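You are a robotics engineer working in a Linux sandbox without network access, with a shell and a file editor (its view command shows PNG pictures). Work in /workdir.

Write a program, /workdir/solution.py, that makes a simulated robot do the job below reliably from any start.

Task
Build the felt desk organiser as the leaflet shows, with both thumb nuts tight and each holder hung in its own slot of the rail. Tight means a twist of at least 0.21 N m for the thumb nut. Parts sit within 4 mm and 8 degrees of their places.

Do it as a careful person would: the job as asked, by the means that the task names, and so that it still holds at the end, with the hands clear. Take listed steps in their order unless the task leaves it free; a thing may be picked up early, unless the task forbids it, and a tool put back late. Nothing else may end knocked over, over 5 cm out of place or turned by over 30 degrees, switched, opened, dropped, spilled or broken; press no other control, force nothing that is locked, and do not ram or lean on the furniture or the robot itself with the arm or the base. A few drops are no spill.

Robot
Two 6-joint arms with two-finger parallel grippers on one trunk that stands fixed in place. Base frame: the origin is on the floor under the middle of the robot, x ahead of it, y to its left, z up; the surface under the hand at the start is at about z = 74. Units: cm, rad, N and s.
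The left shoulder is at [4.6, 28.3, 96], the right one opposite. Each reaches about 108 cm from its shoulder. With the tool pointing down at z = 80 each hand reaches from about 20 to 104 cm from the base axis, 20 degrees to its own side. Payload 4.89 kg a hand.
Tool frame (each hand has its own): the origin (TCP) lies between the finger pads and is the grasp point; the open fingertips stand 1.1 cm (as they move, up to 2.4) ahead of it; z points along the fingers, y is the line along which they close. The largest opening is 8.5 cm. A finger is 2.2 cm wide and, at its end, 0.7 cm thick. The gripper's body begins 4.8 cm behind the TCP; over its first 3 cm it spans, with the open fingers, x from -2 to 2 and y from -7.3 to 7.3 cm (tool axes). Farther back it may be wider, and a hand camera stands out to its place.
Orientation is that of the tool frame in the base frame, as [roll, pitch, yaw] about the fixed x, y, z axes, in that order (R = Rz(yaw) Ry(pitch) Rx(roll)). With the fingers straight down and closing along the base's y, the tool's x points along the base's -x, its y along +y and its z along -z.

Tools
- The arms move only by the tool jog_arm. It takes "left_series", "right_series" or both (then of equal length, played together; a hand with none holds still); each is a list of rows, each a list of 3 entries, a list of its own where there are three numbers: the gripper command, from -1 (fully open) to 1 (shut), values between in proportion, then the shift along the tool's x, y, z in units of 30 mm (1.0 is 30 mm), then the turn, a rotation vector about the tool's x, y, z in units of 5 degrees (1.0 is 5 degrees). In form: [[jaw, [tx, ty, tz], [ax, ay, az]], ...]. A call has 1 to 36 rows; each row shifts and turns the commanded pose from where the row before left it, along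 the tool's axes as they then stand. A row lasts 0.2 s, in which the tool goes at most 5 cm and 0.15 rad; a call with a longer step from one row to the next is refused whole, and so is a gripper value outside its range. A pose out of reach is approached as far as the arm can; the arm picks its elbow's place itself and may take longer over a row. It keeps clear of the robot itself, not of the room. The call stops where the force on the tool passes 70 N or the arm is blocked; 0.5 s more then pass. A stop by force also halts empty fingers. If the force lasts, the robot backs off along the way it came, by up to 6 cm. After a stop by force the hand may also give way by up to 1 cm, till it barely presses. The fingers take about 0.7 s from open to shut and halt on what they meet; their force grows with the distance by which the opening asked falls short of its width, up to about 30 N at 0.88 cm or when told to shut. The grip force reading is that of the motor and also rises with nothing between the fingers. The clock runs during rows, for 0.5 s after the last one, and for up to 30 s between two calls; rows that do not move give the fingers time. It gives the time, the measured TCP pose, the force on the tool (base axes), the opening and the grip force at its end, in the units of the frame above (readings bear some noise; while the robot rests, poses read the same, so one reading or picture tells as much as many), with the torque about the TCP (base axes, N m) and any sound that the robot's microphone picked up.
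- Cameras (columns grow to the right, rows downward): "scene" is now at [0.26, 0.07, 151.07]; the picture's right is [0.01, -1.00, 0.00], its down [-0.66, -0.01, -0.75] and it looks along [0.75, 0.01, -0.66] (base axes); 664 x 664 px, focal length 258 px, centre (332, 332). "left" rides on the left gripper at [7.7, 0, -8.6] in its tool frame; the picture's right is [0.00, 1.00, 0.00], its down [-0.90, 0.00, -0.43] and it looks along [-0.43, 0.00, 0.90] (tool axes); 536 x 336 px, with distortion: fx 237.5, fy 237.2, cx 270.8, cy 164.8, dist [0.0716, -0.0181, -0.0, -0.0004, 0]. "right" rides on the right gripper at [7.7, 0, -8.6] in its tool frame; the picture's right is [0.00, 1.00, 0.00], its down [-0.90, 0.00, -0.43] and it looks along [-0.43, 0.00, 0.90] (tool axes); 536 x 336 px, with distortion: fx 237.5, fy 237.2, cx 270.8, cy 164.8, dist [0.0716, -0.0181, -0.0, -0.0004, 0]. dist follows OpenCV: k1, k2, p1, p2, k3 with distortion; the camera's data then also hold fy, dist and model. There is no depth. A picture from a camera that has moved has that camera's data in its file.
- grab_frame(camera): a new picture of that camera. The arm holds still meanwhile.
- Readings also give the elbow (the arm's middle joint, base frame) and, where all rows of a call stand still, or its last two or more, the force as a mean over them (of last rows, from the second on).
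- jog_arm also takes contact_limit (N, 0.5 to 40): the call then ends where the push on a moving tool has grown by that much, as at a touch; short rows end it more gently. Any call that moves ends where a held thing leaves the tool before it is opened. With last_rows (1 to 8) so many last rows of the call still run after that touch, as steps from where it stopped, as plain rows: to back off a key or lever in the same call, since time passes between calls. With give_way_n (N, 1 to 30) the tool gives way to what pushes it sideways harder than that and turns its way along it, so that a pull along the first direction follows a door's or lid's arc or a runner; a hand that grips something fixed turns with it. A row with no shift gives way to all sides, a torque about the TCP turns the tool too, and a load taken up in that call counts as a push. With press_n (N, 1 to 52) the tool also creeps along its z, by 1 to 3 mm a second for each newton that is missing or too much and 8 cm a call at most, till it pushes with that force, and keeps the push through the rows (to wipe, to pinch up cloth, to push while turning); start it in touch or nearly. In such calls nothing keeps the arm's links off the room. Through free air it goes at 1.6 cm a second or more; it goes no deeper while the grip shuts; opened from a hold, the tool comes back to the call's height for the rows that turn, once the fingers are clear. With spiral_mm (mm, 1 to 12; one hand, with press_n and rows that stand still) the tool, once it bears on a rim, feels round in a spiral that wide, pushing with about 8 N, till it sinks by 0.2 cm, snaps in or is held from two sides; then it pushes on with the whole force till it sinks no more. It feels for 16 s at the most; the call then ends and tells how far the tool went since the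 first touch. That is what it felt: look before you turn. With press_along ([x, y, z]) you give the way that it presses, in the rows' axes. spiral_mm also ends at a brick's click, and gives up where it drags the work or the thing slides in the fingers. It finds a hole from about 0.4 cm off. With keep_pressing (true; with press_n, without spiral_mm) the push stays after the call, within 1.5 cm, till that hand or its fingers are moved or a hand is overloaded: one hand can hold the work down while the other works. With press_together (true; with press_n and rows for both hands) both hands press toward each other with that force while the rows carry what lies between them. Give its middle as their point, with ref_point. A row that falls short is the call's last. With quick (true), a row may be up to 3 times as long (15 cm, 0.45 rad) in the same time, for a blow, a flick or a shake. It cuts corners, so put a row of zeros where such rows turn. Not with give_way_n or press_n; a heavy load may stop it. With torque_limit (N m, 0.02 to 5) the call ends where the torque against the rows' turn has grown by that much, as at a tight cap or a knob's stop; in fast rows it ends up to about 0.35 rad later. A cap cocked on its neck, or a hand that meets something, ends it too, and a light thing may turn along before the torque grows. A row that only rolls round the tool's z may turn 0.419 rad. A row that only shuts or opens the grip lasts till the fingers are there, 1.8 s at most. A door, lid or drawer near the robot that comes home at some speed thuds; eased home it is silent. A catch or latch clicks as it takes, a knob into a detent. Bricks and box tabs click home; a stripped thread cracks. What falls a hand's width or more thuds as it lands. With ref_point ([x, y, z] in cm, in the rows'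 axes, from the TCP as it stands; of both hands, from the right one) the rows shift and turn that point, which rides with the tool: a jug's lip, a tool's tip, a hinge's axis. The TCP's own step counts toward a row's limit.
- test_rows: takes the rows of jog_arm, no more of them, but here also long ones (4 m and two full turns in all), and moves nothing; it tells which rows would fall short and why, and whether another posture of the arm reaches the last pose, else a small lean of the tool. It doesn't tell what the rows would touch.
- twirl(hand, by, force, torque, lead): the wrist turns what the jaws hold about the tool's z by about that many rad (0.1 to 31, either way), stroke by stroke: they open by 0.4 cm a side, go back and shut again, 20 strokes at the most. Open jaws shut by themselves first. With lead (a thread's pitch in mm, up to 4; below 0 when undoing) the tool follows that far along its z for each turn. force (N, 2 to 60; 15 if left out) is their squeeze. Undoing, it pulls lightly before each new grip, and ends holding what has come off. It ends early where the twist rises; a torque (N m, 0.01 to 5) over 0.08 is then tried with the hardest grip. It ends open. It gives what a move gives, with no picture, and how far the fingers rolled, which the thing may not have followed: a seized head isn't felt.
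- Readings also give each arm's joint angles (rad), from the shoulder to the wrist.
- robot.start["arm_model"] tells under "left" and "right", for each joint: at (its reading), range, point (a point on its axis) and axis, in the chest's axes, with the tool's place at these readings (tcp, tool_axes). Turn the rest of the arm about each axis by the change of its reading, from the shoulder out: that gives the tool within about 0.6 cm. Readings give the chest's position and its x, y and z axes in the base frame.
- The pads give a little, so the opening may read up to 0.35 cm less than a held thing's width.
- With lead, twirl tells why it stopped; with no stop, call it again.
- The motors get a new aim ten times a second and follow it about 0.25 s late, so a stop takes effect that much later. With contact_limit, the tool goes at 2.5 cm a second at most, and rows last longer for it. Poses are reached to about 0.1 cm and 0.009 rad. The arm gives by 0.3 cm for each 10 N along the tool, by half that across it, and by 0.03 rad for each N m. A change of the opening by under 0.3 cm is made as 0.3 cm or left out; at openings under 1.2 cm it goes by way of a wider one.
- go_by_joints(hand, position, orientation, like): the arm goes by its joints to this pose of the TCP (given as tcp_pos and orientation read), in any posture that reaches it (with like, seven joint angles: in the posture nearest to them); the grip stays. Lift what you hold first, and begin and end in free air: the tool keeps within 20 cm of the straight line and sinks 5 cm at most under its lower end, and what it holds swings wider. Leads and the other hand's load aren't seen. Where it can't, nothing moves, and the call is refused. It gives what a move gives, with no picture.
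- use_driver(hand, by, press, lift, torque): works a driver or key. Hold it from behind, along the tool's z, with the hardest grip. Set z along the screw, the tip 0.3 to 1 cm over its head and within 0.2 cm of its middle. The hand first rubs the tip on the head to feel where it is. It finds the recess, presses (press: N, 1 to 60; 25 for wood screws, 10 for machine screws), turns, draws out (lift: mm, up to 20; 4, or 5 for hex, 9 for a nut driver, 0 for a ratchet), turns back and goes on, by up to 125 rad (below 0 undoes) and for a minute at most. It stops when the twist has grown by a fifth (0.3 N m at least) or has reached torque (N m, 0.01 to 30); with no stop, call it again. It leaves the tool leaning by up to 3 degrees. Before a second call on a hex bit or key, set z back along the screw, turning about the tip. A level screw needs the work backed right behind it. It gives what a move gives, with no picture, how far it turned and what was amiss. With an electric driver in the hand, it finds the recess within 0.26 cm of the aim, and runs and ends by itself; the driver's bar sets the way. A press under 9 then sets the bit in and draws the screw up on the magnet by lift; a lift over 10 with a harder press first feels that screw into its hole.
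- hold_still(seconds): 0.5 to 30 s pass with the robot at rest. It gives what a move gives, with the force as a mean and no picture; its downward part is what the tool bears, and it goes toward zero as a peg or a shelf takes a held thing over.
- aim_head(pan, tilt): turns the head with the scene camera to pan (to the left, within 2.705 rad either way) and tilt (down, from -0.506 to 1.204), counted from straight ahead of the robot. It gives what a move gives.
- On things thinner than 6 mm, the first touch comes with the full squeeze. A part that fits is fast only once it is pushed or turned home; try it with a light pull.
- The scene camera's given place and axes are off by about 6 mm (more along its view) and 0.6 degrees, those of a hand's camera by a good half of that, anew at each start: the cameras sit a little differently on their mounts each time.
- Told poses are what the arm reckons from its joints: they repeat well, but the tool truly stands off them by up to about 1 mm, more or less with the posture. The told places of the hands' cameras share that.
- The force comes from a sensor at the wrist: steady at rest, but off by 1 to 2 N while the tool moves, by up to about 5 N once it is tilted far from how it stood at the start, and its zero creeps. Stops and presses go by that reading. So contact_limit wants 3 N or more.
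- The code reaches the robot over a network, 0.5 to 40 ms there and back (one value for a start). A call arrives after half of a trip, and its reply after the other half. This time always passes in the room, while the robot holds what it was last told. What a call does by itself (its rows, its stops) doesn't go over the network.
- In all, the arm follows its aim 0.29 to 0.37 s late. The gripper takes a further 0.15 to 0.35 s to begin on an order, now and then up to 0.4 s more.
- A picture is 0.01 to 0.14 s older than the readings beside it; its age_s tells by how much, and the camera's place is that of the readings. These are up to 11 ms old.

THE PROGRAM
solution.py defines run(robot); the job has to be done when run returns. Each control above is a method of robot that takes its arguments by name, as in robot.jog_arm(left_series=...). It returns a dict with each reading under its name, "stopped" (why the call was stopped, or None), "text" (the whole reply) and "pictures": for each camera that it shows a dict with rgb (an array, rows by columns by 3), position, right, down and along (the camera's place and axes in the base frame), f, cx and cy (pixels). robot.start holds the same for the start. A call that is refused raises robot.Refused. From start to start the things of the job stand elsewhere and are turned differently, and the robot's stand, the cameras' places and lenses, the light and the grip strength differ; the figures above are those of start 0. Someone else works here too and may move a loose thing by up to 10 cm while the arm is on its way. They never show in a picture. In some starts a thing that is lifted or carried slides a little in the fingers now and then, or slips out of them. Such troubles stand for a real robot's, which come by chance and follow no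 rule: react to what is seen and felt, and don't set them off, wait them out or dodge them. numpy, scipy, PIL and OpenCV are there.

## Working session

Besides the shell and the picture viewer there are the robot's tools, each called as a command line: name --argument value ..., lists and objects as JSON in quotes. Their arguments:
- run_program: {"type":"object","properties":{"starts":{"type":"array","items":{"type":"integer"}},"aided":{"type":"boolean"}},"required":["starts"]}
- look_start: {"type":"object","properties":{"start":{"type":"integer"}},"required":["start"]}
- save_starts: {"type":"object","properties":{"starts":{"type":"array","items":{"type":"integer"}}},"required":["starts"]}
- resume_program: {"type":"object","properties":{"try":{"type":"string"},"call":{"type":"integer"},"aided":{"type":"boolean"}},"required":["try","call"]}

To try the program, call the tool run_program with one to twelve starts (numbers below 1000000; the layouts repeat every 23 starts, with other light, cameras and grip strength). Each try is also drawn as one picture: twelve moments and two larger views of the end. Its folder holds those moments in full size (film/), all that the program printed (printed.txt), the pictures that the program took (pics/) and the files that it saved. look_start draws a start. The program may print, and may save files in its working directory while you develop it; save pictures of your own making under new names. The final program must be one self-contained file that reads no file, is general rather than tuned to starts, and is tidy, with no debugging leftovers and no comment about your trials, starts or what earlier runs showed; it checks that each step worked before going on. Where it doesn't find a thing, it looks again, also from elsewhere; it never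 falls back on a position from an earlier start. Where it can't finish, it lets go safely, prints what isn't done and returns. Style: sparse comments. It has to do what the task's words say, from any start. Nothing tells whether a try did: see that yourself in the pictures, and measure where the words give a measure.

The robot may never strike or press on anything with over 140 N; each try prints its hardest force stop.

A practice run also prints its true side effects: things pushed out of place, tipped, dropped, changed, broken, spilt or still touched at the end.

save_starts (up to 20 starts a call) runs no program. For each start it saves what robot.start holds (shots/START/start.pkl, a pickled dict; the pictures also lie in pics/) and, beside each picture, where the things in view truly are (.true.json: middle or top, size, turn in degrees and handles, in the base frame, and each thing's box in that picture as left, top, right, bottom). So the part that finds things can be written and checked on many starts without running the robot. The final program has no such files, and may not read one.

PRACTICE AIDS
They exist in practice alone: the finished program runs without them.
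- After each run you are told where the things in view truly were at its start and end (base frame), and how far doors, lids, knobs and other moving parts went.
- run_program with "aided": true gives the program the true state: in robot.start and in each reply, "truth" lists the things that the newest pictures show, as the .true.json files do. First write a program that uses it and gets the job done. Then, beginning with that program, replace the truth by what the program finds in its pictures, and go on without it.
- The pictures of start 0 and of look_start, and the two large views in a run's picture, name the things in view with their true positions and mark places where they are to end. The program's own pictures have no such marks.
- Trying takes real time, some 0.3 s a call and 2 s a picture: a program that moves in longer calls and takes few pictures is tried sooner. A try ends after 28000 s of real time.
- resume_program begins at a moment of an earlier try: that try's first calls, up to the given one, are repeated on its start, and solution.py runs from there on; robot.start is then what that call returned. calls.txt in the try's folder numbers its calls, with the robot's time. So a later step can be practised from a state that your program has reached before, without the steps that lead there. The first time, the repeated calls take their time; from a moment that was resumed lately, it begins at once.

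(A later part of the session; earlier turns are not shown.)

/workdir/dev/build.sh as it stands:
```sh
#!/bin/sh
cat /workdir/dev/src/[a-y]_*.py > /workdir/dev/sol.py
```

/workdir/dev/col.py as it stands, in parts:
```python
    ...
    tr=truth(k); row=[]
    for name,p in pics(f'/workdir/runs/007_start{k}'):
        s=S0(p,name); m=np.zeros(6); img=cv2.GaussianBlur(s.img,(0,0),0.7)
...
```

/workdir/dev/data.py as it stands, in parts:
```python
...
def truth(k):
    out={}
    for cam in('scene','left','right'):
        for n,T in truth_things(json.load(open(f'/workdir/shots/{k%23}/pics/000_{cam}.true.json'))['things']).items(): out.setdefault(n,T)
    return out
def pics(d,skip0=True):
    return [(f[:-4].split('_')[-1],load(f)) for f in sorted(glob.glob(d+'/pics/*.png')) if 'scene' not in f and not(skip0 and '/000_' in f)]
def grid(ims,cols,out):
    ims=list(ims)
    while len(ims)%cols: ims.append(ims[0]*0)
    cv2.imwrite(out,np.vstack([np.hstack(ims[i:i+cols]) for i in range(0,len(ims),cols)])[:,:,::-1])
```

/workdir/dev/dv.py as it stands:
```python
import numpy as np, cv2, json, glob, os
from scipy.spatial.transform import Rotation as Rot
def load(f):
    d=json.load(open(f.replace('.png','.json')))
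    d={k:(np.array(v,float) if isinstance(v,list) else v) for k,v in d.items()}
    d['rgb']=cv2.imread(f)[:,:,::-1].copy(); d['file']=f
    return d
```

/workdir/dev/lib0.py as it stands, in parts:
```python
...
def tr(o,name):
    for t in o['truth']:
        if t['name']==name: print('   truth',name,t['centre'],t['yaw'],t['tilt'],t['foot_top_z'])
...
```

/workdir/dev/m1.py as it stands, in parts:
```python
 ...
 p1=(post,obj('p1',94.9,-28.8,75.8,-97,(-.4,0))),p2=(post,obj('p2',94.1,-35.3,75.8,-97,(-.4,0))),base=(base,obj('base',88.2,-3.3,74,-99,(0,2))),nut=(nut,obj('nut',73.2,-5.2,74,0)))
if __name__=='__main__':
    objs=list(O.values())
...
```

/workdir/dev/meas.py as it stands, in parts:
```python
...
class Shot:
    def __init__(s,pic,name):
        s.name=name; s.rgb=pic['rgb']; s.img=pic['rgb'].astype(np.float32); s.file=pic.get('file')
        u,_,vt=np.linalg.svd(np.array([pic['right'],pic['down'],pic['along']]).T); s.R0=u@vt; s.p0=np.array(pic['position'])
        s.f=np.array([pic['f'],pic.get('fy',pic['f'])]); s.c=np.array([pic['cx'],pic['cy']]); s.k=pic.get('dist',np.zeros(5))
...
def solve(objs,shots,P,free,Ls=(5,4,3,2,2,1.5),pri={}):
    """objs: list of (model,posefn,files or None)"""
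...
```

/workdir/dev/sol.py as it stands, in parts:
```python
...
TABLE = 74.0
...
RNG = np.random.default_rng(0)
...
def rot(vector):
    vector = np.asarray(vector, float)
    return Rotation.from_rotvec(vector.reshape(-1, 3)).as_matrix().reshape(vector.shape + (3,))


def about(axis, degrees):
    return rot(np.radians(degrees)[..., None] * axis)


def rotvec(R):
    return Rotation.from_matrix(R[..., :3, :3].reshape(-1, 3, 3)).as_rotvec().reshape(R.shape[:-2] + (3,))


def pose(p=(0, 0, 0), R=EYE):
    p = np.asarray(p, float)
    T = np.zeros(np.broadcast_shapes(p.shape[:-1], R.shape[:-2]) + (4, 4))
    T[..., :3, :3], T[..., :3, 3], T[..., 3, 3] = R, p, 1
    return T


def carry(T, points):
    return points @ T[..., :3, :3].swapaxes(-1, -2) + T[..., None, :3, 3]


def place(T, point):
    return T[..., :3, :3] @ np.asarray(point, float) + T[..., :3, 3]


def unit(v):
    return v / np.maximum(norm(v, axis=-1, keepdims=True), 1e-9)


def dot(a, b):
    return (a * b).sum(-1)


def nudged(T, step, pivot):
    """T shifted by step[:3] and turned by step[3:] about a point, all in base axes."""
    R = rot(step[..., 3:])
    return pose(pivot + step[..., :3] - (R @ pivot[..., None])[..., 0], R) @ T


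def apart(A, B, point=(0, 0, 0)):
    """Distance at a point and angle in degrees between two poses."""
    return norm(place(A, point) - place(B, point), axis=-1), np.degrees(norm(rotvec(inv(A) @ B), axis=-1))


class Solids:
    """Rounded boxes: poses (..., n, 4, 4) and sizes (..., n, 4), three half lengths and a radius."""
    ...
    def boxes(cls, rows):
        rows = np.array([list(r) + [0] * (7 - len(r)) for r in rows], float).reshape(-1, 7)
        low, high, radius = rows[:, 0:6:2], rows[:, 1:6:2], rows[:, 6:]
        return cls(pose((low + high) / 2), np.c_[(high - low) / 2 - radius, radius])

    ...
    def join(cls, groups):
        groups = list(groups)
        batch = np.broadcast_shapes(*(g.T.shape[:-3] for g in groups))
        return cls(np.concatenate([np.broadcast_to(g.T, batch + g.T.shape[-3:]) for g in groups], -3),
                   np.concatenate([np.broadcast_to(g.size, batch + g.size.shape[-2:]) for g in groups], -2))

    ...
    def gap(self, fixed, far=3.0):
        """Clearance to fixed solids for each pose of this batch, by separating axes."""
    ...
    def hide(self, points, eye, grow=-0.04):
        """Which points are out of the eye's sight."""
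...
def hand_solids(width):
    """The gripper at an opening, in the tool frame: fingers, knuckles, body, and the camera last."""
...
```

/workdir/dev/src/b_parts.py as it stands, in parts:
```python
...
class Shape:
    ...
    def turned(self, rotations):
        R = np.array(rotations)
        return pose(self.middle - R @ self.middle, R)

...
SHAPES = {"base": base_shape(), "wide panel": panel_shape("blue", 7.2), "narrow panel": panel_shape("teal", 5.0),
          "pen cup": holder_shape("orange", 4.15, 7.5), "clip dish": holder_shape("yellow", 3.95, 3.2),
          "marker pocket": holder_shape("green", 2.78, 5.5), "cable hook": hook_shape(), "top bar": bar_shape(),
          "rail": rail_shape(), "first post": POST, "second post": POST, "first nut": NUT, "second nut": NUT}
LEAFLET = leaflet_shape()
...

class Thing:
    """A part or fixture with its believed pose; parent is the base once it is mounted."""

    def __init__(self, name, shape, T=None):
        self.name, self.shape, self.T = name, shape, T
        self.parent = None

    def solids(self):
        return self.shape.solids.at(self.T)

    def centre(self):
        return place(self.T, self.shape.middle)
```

View /workdir/view/a.png

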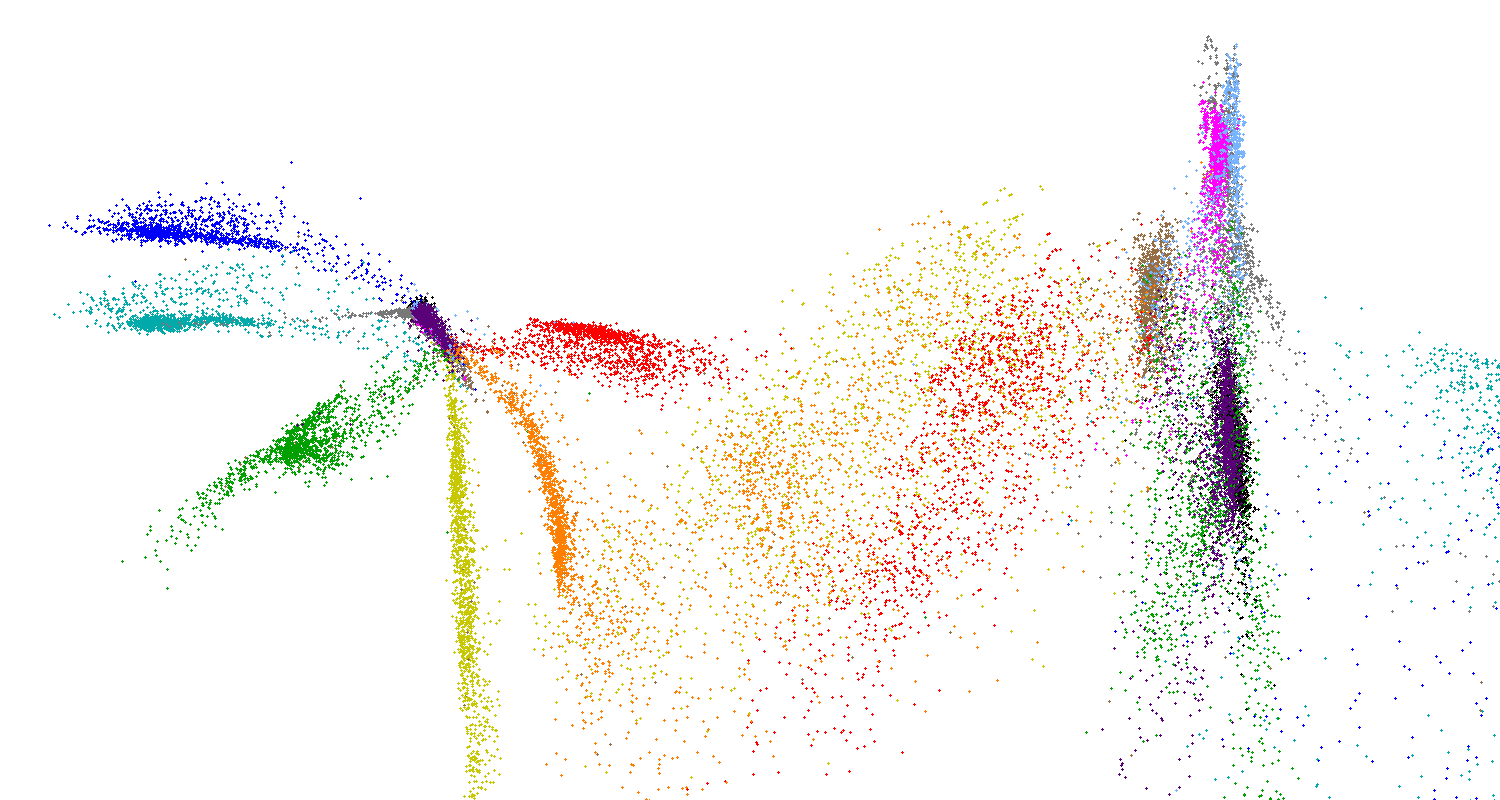

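```bash
cd /workdir/dev && python - <<'EOF'
s=open('src/b_parts.py').read()
s=s[:s.index('class Thing:')]+'''class Thing:
    """A part or fixture with its believed pose. Parts that are mounted on it move with it."""

    def __init__(self, name, shape, T=None):
        self.name, self.shape, self.T = name, shape, T
        self.mounted = []

    def move(self, T):
        for part in self.mounted:
            part.T = T @ inv(self.T) @ part.T
        self.T = T

    def solids(self):
        return Solids.join(t.shape.solids.at(t.T) for t in [self] + self.mounted)

    def edges(self):
        return np.vstack([np.c_[carry(t.T, t.shape.edges[:, :3]), t.shape.edges[:, 3:6] @ t.T[:3, :3].T,
                                t.shape.edges[:, 6]] for t in [self] + self.mounted])

    def centre(self):
        return place(self.T, self.shape.middle)

    def lowest(self):
        return self.shape.solids.at(self.T).lowest()


def solids_of(things):
    return Solids.join([Solids.boxes([])] + [t.solids() for t in things if t.T is not None])
'''
open('src/b_parts.py','w').write(s)
EOF
cat > src/c_vision.py <<'EOF'


# Seeing

HUES = {"red": (2, 14), "orange": (-50, 15), "yellow": (-87, 11), "green": (-147, 14), "teal": (174, 6),
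        "blue": (155, 7)}
GREYS = {"dark": (0.0, -0.25), "white": (0.1, 0.35), "metal": (-0.4, -0.1)}
CELL, CORNER, CELLS = 0.5, np.array([54.0, -72.0, TABLE + 0.1]), np.array([132, 268, 40])
RESTING = np.array([1.0, 1.0, 0.04, 0.002, 0.002, 0.2])
FREE = np.array([1.0, 1.0, 1.0, 0.2, 0.2, 0.2])
SHAKE = np.array([0.05, 0.05, 0.05, 0.001, 0.001, 0.001])
MOUNT = np.array([0.3, 0.3, 0.4, 0.007, 0.007, 0.007])


def ramp(value, zero, one):
    return np.clip((value - zero) / (one - zero), 0, 1)


def sample(image, u, v, how=cv2.INTER_LINEAR):
    return cv2.remap(image, np.float32(u), np.float32(v), how)


class Camera:
    """What has been learnt about a hand camera: its error of mounting and the colour it gives the table."""

    def __init__(self):
        self.error = np.zeros(6)
        self.wood = np.array([110.0, 95.0, 80.0])


class Shot:
    def __init__(self, picture, camera, arms):
        u, _, vt = np.linalg.svd(np.array([picture[k] for k in ("right", "down", "along")], float).T)
        self.told = pose(picture["position"], u @ vt)
        self.camera, self.arms, self.shake = camera, arms, np.zeros(6)
        self.image = np.float32(picture["rgb"])
        self.focal = np.float32([picture["f"], picture.get("fy", picture["f"])])
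        self.centre = np.float32([picture["cx"], picture["cy"]])
        self.lens = [float(k) for k in picture.get("dist", [0] * 5)]
        self.size = np.array(self.image.shape[1::-1])
        self.cache = {}
        self.settle()
        table = np.c_[np.mgrid[64:102:1.5, -56:30:1.5].reshape(2, -1).T, np.full(26 * 58, TABLE)]
        uv, ok = self.project(table)
        ok &= ~arms.hide(table, self.eye)
        seen = self.image[uv[ok, 1].astype(int), uv[ok, 0].astype(int)] + 4
        tone = np.log(seen[:, 0] / seen[:, 2])
        seen = seen[abs(tone - np.log(camera.wood[0] / camera.wood[2])) < 0.22]
        if len(seen) > 60:
            light = np.percentile(seen[:, 1], 55)
            camera.wood = light * np.median(seen / seen[:, 1:2], 0)
        self.wood = camera.wood

    def settle(self):
        error = self.camera.error + self.shake
        T = self.told @ pose(error[:3], rot(error[3:]))
        self.R, self.eye = T[:3, :3], T[:3, 3]

    def project(self, points, border=2):
        c = (points - self.eye.astype(points.dtype)) @ self.R.astype(points.dtype)
        depth = np.maximum(c[..., 2], 0.5)
        x, y = c[..., 0] / depth, c[..., 1] / depth
        r = np.minimum(x * x + y * y, 2.5)
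        k1, k2, p1, p2, k3 = self.lens
        g = 1 + r * (k1 + r * (k2 + r * k3))
        u = (x * g + 2 * p1 * x * y + p2 * (r + 2 * x * x)) * self.focal[0] + self.centre[0]
        v = (y * g + p1 * (r + 2 * y * y) + 2 * p2 * x * y) * self.focal[1] + self.centre[1]
        ok = (depth > 3) & (u > border) & (v > border) & (u < self.size[0] - border) & (v < self.size[1] - border)
        return np.stack([u, v], -1), ok

    def tint(self, colour):
        """For each pixel, how well it goes with a colour."""
        if colour not in self.cache:
            level = np.log((cv2.GaussianBlur(self.image, (0, 0), 0.7) + 4) / np.float32(self.wood))
            a, b, light = level[..., 0] - level[..., 1], level[..., 2] - level[..., 1], level.mean(2)
            if colour in HUES:
                hue, width = HUES[colour]
                off = abs((np.degrees(np.arctan2(b, a)) - hue + 180) % 360 - 180)
                fit = ramp(off, width + 6, width) * ramp(np.hypot(a, b), 0.28, 0.48)
            elif colour in GREYS:
                fit = ramp(np.hypot(a + 0.15, b - 0.18), 0.16, 0.09) * ramp(light, *GREYS[colour])
            else:
                fit = ramp(np.hypot(a, b), 0.13, 0.07)
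            self.cache[colour] = np.float32(fit)
        return self.cache[colour]

    def unblocked(self):
        """For each pixel, whether it looks past the robot's arms."""
        if "unblocked" not in self.cache:
            uv = np.mgrid[2:self.size[1]:4, 2:self.size[0]:4][::-1].transpose(1, 2, 0)
            flat = (uv.reshape(-1, 2) - self.centre) / self.focal
            flat /= 1 + self.lens[0] * 0.7 * dot(flat, flat)[:, None]
            ends = self.eye + 45 * unit(np.c_[flat, np.ones(len(flat))]) @ self.R.T
            clear = ~self.arms.hide(ends, self.eye, 0.05).reshape(uv.shape[:2])
            self.cache["unblocked"] = cv2.resize(np.float32(clear), tuple(self.size))
        return self.cache["unblocked"]

    def match(self, edges, own, others, span):
        """Looks across each visible edge sample for the edge in the picture."""
        tangent = edges[:, 3:6]
        across = np.cross(tangent, unit(edges[:, :3] - self.eye))
        points = edges[:, :3] + edges[:, 6:] * unit(across)
        uv, ok = self.project(points, 6)
        ok &= dot(across, across) > 0.08
        for solids, grow in ((own, -0.04), (others, 0.08), (self.arms, 0.08)):
            if ok.any():
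                ok[ok] = ~solids.hide(points[ok], self.eye, grow)
        if ok.sum() < 4:
            return None
        points, uv = points[ok], uv[ok]
        slope = (self.project(points[:, None] + 0.01 * EYE)[0] - uv[:, None]) / 0.01
        along = unit((tangent[ok][:, None] @ slope)[:, 0])
        normal = along[:, ::-1] * (-1, 1)
        steps = np.arange(-span - 1, span + 1.01, 0.5)
        at = uv[:, None] + steps[:, None] * normal[:, None]
        profile = sum(sample(self.image, *(at + k * along[:, None]).transpose(2, 0, 1), cv2.INTER_CUBIC)
                      for k in (-1.4, 0, 1.4)) / 3
        change = profile[:, 2:] - profile[:, :-2]
        change = np.sqrt(dot(change, change) * 100 / (profile[:, 1:-1].mean(2).clip(0) + 15))
        a, b, c, steps = change[:, :-2], change[:, 1:-1], change[:, 2:], steps[2:-2]
        merit = np.where((b >= a) & (b > c) & (b > 4), np.sqrt(b) * np.exp(-0.5 * (steps / (0.6 * span)) ** 2), 0)
        best = np.arange(len(uv)), merit.argmax(1)
        offset = steps[best[1]] + 0.25 * (a - c)[best] / np.minimum((a - 2 * b + c)[best], -1e-6)
        strength = np.where(merit[best] > 0, b[best], 0)
        return points, (slope @ normal[..., None])[..., 0], np.where(strength > 0, offset, 0), strength


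def adjust(things, doubts, shots, others, spans=(4, 3, 2, 1.5), shake=False, calibrate=False):
    """Fits the poses of things to the edges in the shots, and if asked the cameras' poses with them."""
    cameras = list({id(s.camera): s.camera for s in shots}.values()) if calibrate else []
    shaken = shots if shake else []
    stiff = np.concatenate(list(doubts) + [SHAKE] * len(shaken) + [MOUNT] * len(cameras)) ** -2.0
    moved = np.zeros((len(things), 6))
    for span in spans:
        rows, offsets, weights = [np.zeros((0, len(stiff)))], [[]], [[]]
        for i, thing in enumerate(things):
            edges, own, rest = thing.edges(), thing.solids(), others + solids_of(things[:i] + things[i + 1:])
            for j, shot in enumerate(shots):
                found = shot.match(edges, own, rest, span)
                if found is None:
                    continue
                points, slope, offset, strength = found
                row = np.zeros((len(points), len(stiff) // 6, 6))
                row[:, i] = np.c_[slope, np.cross(points - thing.centre(), slope)]
                view = -np.c_[slope @ shot.R, np.cross(points - shot.eye, slope) @ shot.R]
                if shake:
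                    row[:, len(things) + j] = view
                if calibrate:
                    row[:, len(things) + len(shaken) + cameras.index(shot.camera)] = view
                rows.append(row.reshape(len(points), -1))
                offsets.append(offset)
                weights.append(np.minimum(strength / 25, 1))
        J, offset, weight = np.vstack(rows), np.concatenate(offsets), np.concatenate(weights)
        so_far = np.concatenate([moved.ravel()] + [s.shake for s in shaken] + [c.error for c in cameras])
        step = np.zeros(len(stiff))
        for loose in (0.6, 0.3, 0.25, 0.25):
            w = weight / (1 + ((offset - J @ step) / (loose * span)) ** 2)
            step = np.linalg.solve(J.T @ (J * w[:, None]) + np.diag(stiff), J.T @ (w * offset) - stiff * so_far)
        steps = iter(step.reshape(-1, 6))
        moved += step[:moved.size].reshape(-1, 6)
        for thing in things:
            thing.move(nudged(thing.T, next(steps), thing.centre()))
        for shot in shaken:
            shot.shake = shot.shake + next(steps)
        for camera in cameras:
            camera.error = camera.error + next(steps)
        for shot in shaken or shots * calibrate:
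            shot.settle()


def support(thing, shots, others):
    """The share of the visible edge samples that the shots bear out, and how many are visible."""
    edges, own = thing.edges(), thing.solids()
    found = [f for f in (shot.match(edges, own, others, 1.5) for shot in shots) if f]
    marks = np.concatenate([[]] + [np.exp(-(f[2] / 0.9) ** 2) * ramp(f[3], 3, 11) for f in found])
    return marks.sum() / (len(marks) + 5), len(marks)


def skin(shape, R, count=90):
    """Points that show the shape's colour when it is turned by R, and points just beside it that do not."""
    rng, solids = np.random.default_rng(1), shape.solids
    half = solids.size[:, :3] + 0.75 * solids.size[:, 3:]
    faces = half.prod(1)[:, None] / half
    area = (faces * (1 if shape.colour in HUES else abs(R[2]) + 1e-4)).ravel()
    box, axis = np.divmod(rng.choice(len(area), 12 * count, p=area / area.sum()), 3)
    spot = rng.uniform(-1, 1, (len(box), 3))
    spot[np.arange(len(box)), axis] = rng.choice((-1, 1), len(box)) if shape.colour in HUES else np.sign(R[2, axis])
    points = solids.T[box, :3, 3] + spot * np.maximum(half[box] - 0.1, 0)
    beside = points + np.c_[unit(rng.normal(size=(len(box), 2))) * 1.3, np.zeros(len(box))] @ R
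    level, level_beside = points @ R[:2].T, beside @ R[:2].T
    clear = norm(level_beside[:, None] - level[:400], axis=2).min(1) > 0.8
    return points[:count], np.resize(beside[clear], (count // 2, 3))


def colour_match(thing, shots, others):
    points = carry(thing.T, skin(thing.shape, thing.T[:3, :3])[0])
    marks = [[]]
    for shot in shots:
        uv, ok = shot.project(points)
        ok &= ~(others + shot.arms).hide(points, shot.eye, 0.1)
        marks.append(shot.tint(thing.shape.colour)[uv[ok, 1].round().astype(int), uv[ok, 0].round().astype(int)])
    marks = np.concatenate(marks)
    return marks.sum() / (len(marks) + 1)


class Space:
    """A grid over the table that tells how far the shots agree on a colour at each place."""

    def __init__(self, shots):
        self.shots = shots
        self.points = np.float32(np.indices(CELLS).reshape(3, -1).T * CELL + CORNER)
        self.maps = [shot.project(self.points)[0].reshape(CELLS[0], -1, 2) for shot in shots]
        self.seen = self.gather(shot.unblocked() for shot in shots)

    def gather(self, images):
        return sum(cv2.remap(image, uv, None, cv2.INTER_LINEAR) for image, uv in zip(images, self.maps)).ravel()

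    def agreement(self, colour, taken):
        share = self.gather(s.tint(colour) * s.unblocked() for s in self.shots) / (self.seen + 0.4)
        cells = np.flatnonzero(share > 0.25)
        for T, size in zip(taken.T, taken.size):
            inside = (abs((self.points[cells] - T[:3, 3]) @ T[:3, :3]) < size[:3] + size[3] + 0.15).all(1)
            share[cells[inside]] = 0.25
        return share ** 2

    def propose(self, shape, taken, count, leaning=False):
        """Likely poses of a shape, found by letting many guesses climb the colour's agreement."""
        share = self.agreement(shape.colour, taken)
        cells = np.flatnonzero(share > 0.35 * share.max())
        if share.max() < 0.1:
            return []
        rests = shape.rests
        if leaning:
            rests = pose(R=Rotation.random(60, random_state=RNG).as_matrix())
            rests[:30, :3, :3] = rot(RNG.normal(size=(30, 3)) * 0.25) @ RNG.choice(shape.rests, 30)[:, :3, :3]
        skins = np.float32([np.vstack(skin(shape, T[:3, :3], 60)) for T in rests])
        weights = np.r_[np.full(60, 1 / 60), np.full(30, -0.6 / 30)]
        strides = np.array([CELLS[1] * CELLS[2], CELLS[2], 1])

        def score(T, kind):
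            index = ((carry(np.float32(T), skins[kind]) - np.float32(CORNER)) / CELL + 0.5).astype(int)
            return share[np.clip(index, 0, CELLS - 1) @ strides] @ weights

        def grounded(T, raised):
            low = shape.solids.at(T).lowest() - TABLE
            T[:, 2, 3] += np.clip(low, 0, np.where(raised, 19 if leaning else 2.2, 0)) - low
            return T

        n = 12000
        kind, raised = RNG.integers(len(rests), size=n), RNG.random(n) < (0.7 if leaning else 0.35)
        T = pose(R=about(Z, RNG.uniform(0, 360, n))) @ rests[kind]
        anchor = carry(T, skins[kind, RNG.integers(60, size=n)][:, None])[:, 0]
        T[:, :3, 3] += self.points[RNG.choice(cells, n, p=share[cells] ** 2 / (share[cells] ** 2).sum())] - anchor
        T = grounded(T, raised)
        value = score(T, kind)
        swing = np.array([1, 1, 0.6, leaning / shape.radius, leaning / shape.radius, 1 / shape.radius])
        for keep, rounds, size in ((900, 14, 1.2), (300, 20, 0.7), (160, 30, 0.3)):
            rank = np.empty(len(T))
            for group in np.unique(2 * kind + raised):
                members = np.flatnonzero(2 * kind + raised == group)
                rank[members[np.argsort(-value[members])]] = np.arange(len(members))
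            chosen = np.argsort(rank * 0.3 / keep - value)[:keep]
            T, kind, raised, value = T[chosen], kind[chosen], raised[chosen], value[chosen]
            for _ in range(rounds):
                step = RNG.normal(size=(keep, 6)) * swing * size * (RNG.random((keep, 6)) < 0.6)
                step[:, :2] += T[:, :2, 0] * RNG.normal(size=(keep, 1)) * size * shape.radius / 12
                trial = grounded(nudged(T, step, place(T, shape.middle)), raised)
                trial_value = score(trial, kind)
                better = trial_value > value
                T[better], value[better] = trial[better], trial_value[better]
        found = []
        for i in np.argsort(-value):
            if len(found) < count and value[i] > 0.5 * value.max() and is_new(shape, T[i], found, 1.0, 25):
                found.append(T[i])
        return found


def is_new(shape, T, known, distance, angle):
    if not known:
        return True
    off, turn = apart((T @ shape.twins)[:, None], np.array(known), shape.middle)
    return not ((off < distance) & (turn < angle)).any()


def rested(shape, T, angle=7):
    """The nearest pose that lies level, and whether there is one close by."""
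    ups = (shape.twins[:, None, :3, :3] @ shape.rests[:, 2, :3, None]).reshape(-1, 3)
    up = T[:3, :3] @ ups[np.argmax(ups @ T[2, :3])]
    if up[2] < np.cos(np.radians(angle)):
        return T, False
    return nudged(T, np.r_[0, 0, 0, np.cross(up, Z)], place(T, shape.middle)), True


def merit(thing, shots, others):
    if thing.solids().gap(others) < -0.5 or thing.lowest() < TABLE - 0.5:
        return 0.0
    share, count = support(thing, shots, others)
    return share * count / (count + 15) * (0.4 + 0.6 * ramp(colour_match(thing, shots, others), 0.1, 0.7))


def best_fit(shape, guesses, shots, others, doubt=FREE, spans=(5, 3, 2)):
    """Each guess fitted to the edges, as (merit, pose) with the best first."""
    results = []
    for T in guesses:
        trial = Thing("", shape, T)
        adjust([trial], [doubt], shots, others, spans)
        results.append((merit(trial, shots, others), trial.T))
    return sorted(results, key=lambda r: -r[0])


def lookalikes(shape, T):
    """The poses that fill nearly the same space as T."""
    extent = np.ptp(shape.corners, axis=0)
    turns = [R for R in Rotation.create_group("O").as_matrix().round()
             if abs(abs(R) @ extent - extent).max() < 1.45]
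    found = [T]
    for other in T @ shape.turned(turns):
        if is_new(shape, other, found, 9, 20):
            found.append(other)
    return found[1:]


def settle_down(thing, shots, others):
    """If the thing lies level, refits it as lying so; on the table if it is that low."""
    T, level = rested(thing.shape, thing.T, min(7, np.degrees(0.3 / thing.shape.radius)))
    if level:
        thing.move(T)
        low = thing.lowest() - TABLE
        thing.move(pose(-low * Z * (low < 0.35)) @ T)
        adjust([thing], [RESTING + [0, 0, 0.3 * (low >= 0.35), 0, 0, 0]], shots, others, (2, 1.5))
    return level


def search(shape, space, others, thorough=True, leaning=False):
    """The best pose for a shape anywhere in the space, with its merit."""
    shots = space.shots
    guesses = space.propose(shape, others, 14 if thorough else 5, leaning)
    results = best_fit(shape, guesses, shots, others)
    if not results:
        return 0.0, None
    for _ in range(1 + thorough):
        best = results[0][1]
        slid = [best @ pose(X * d) for d in (-1.4, -0.7, 0.7, 1.4) if shape.radius > 12]
        more = best_fit(shape, lookalikes(shape, best) + slid + [best], shots, others)
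        results = sorted(results + more, key=lambda r: -r[0])
        if not is_new(shape, results[0][1], [best], 0.3, 5):
            break
    return results[0]
EOF
cat > src/d_motion.py <<'EOF'
EOF
./build.sh; cat > tsurvey.py <<'EOF'
from data import *
CAMT=pose((7.69,0,-8.62),np.array([[0,1,0],[-.9028,0,-.4301],[-.4301,0,.9028]]).T)
def mkshots(d,n=None):
    cams={'left':Camera(),'right':Camera()}; out=[]
    for name,p in pics(d)[:n]:
        u,_,vt=np.linalg.svd(np.array([p[k] for k in('right','down','along')]).T); T=pose(p['position'],u@vt)@inv(CAMT)
        s=Shot(p,cams[name],hand_solids(8.5)[:-1].at(T)); s.file=p['file']; out.append(s)
    return out,cams
def draw(shot,things,sc=2,cen=None,half=None):
    im=(255*(shot.image/255)**.75).astype('uint8'); o=np.zeros(2)
    if cen is not None:
        o=shot.project(np.array([cen],float))[0][0].round()-half
        im=cv2.warpAffine(im,np.array([[sc,0,-o[0]*sc],[0,sc,-o[1]*sc]],float),(int(2*half*sc),int(2*half*sc)),flags=cv2.INTER_CUBIC)
    else: im=cv2.warpAffine(im,np.array([[sc,0,0],[0,sc,0]],float),(int(536*sc),int(336*sc)),flags=cv2.INTER_CUBIC)
    for t in things:
        if t.T is None: continue
        f=shot.match(t.edges(),t.solids(),solids_of([x for x in things if x is not t]),1.5)
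        if f is None: continue
        for q,off,g in zip((shot.project(f[0])[0]-o)*sc,f[2],f[3]):
            cv2.circle(im,(int(q[0]*16),int(q[1]*16)),14,(0,255,0) if g>6 and abs(off)<.8 else (255,0,255),-1,cv2.LINE_AA,4)
    return im[::-1,::-1].copy()
def err(n,T,tr):
    c=[m for m in tr if m in SHAPES and SHAPES[m] is SHAPES[n]]; best=None
    for m in c:
        sh=SHAPES[n]; off,turn=apart(T@sh.twins,tr[m],sh.middle); i=turn.argmin()
        if best is None or off[i]<best[0]: best=(off[i],turn[i],place(T,sh.middle)-place(tr[m],sh.middle))
    return best
if __name__=='__main__':
  for k in map(int,sys.argv[1:]):
    t0=time.time(); shots,cams=mkshots(f'/workdir/runs/007_start{k}',8); tr=truth(k)
    sp=Space(shots); t1=time.time()
    lf=sp.propose(LEAFLET,Solids.boxes([]),1); things=[Thing('leaflet',LEAFLET,lf[0])]
    print('start',k,'t',round(t1-t0,1),'leaflet',things[0].centre().round(1),np.degrees(rotvec(lf[0]@inv(LEAFLET.rests[0]))).round())
    out=''
    for i,(n,sh) in enumerate(SHAPES.items()):
        t=time.time(); m,T=search(sh,sp,solids_of(things),thorough=i>6)
        things.append(Thing(n,sh,T)); e=err(n,T,tr); out+=f'{n.split()[-1]} {m:.2f} ({e[0]:.2f},{e[1]:.0f}) {time.time()-t:.1f}s; '
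        if i==6:
            for th in things[1:]: settle_down(th,shots,solids_of([x for x in things if x is not th]))
            adjust(things[1:],[RESTING+[0,0,.3*('panel' in x.name),0,0,0] for x in things[1:]],shots,solids_of(things[:1]),(5,4,3,2,2),calibrate=True)
            out+='\n   cal '+str([c.error.round(3).tolist() for c in cams.values()])+'\n   '
    print('  ',out)
    grid([draw(s,things,1.4) for s in shots[:6]],2,'/workdir/view/a.png')
EOF
python tsurvey.py 1
```

```text
start 1 t 0.6 leaflet [110.2   5.5  89.3] [ 0. -0. 81.]
   base 0.48 (0.42,0) 1.3s; panel 0.67 (0.51,1) 0.7s; panel 0.71 (0.42,1) 0.7s; cup 0.51 (0.60,179) 0.9s; dish 0.43 (0.33,177) 1.1s; pocket 0.43 (0.63,9) 1.1s; hook 0.32 (0.69,168) 1.1s; 
   cal [[0.129, -0.179, -0.202, -0.004, 0.001, -0.005], [0.323, 0.115, 0.045, -0.002, 0.006, 0.002]]
   bar 0.75 (0.13,0) 1.3s; rail 0.33 (13.79,19) 2.8s; post 0.38 (55.11,106) 2.3s; post 0.73 (0.20,1) 2.2s; nut 0.61 (36.81,63) 1.6s; nut 0.18 (52.57,71) 1.6s; 
```

View /workdir/view/a.png

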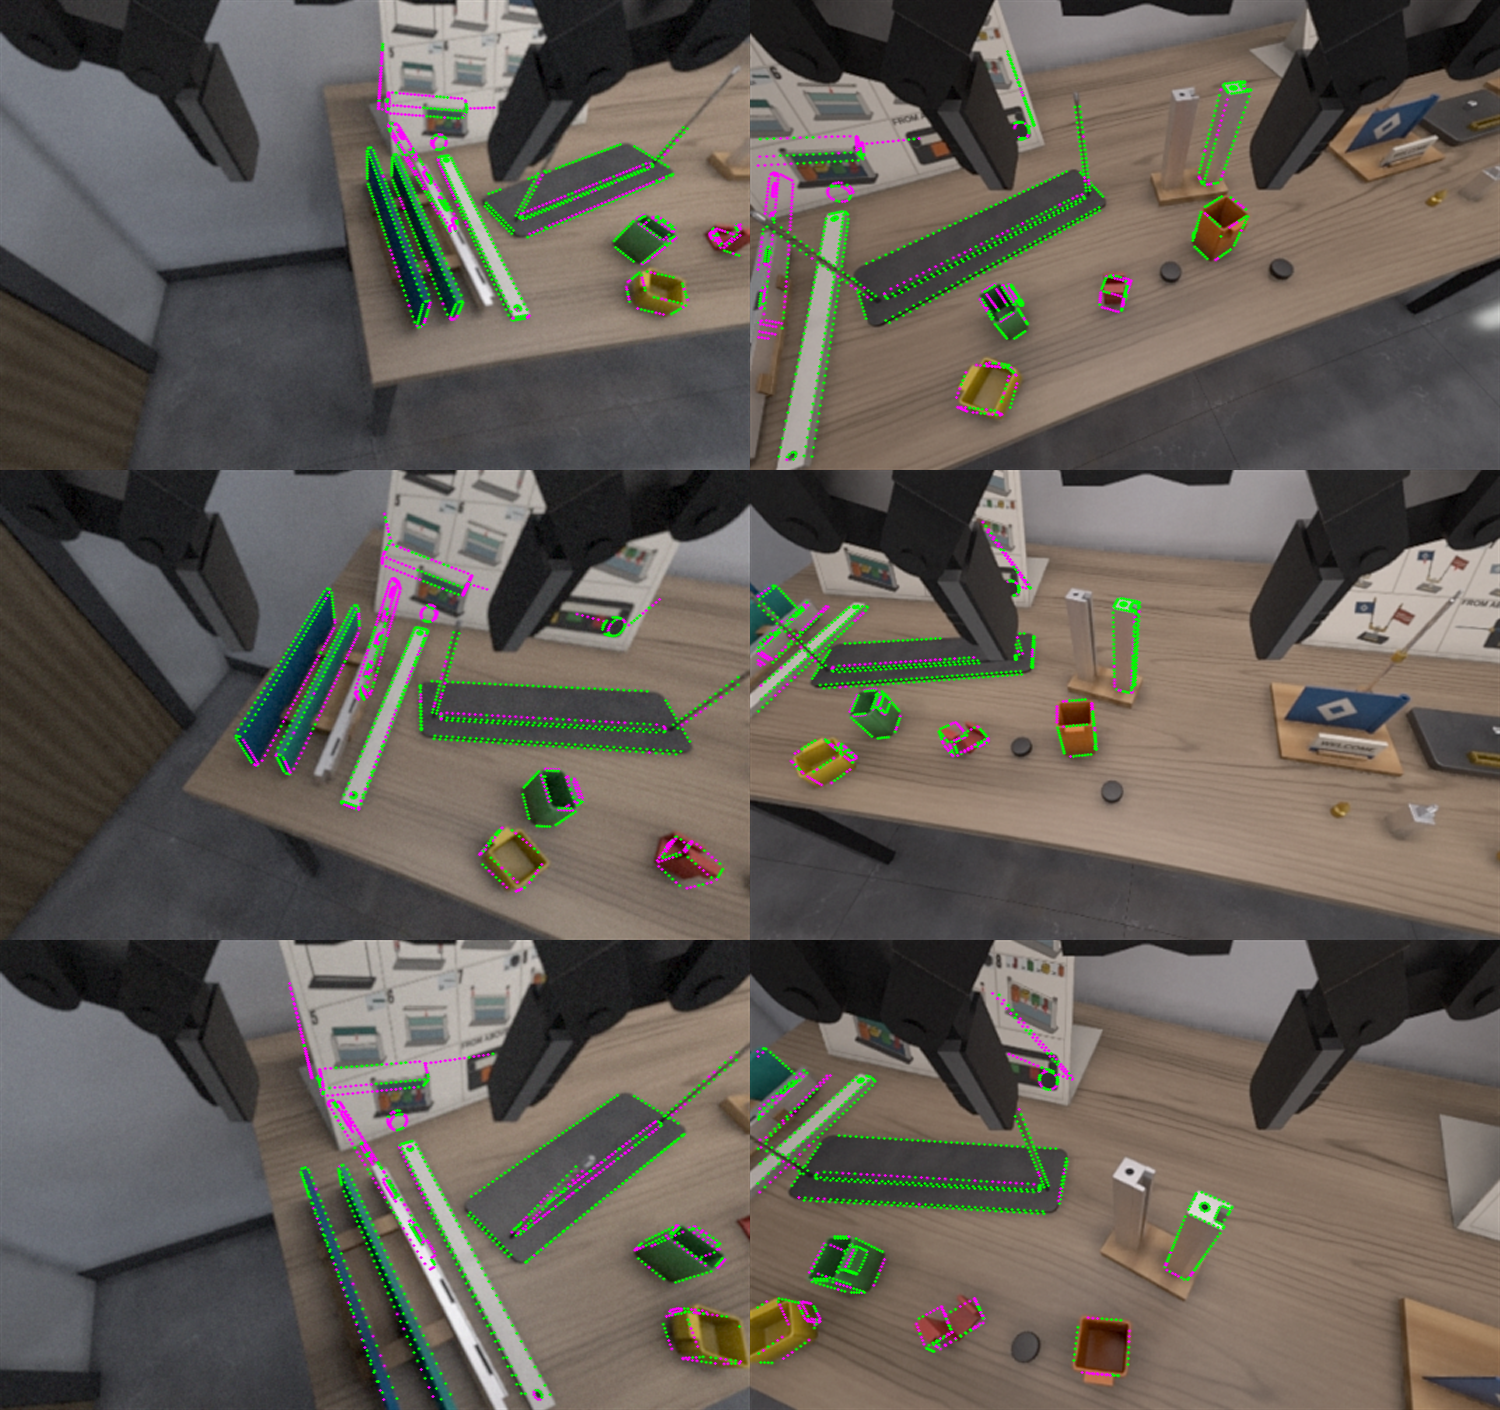

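```bash
cd /workdir/dev && grep -h -o '"name": "leaflet"[^}]*' ../runs/*/pics/*.json 2>/dev/null | head -3; grep -h -o 'leaflet middle[^;]*' ../runs/*/printed.txt | head; cat > t2.py <<'EOF'
from tsurvey import *
k=int(sys.argv[1]); shots,cams=mkshots(f'/workdir/runs/007_start{k}',8); sp=Space(shots)
ims=[]
for c in('white','metal','dark','wood'):
    v=sp.agreement(c,Solids.boxes([])).reshape(CELLS)
    for im in (v[:,:,:8].max(2),v[:,:,8:].max(2)): ims.append(cv2.resize(np.uint8(255*im[::-1,::-1])[...,None].repeat(3,2),None,fx=2,fy=2,interpolation=0))
grid(ims,2,'/workdir/view/b.png')
EOF
python t2.py 1
```

```text
(no output)
```

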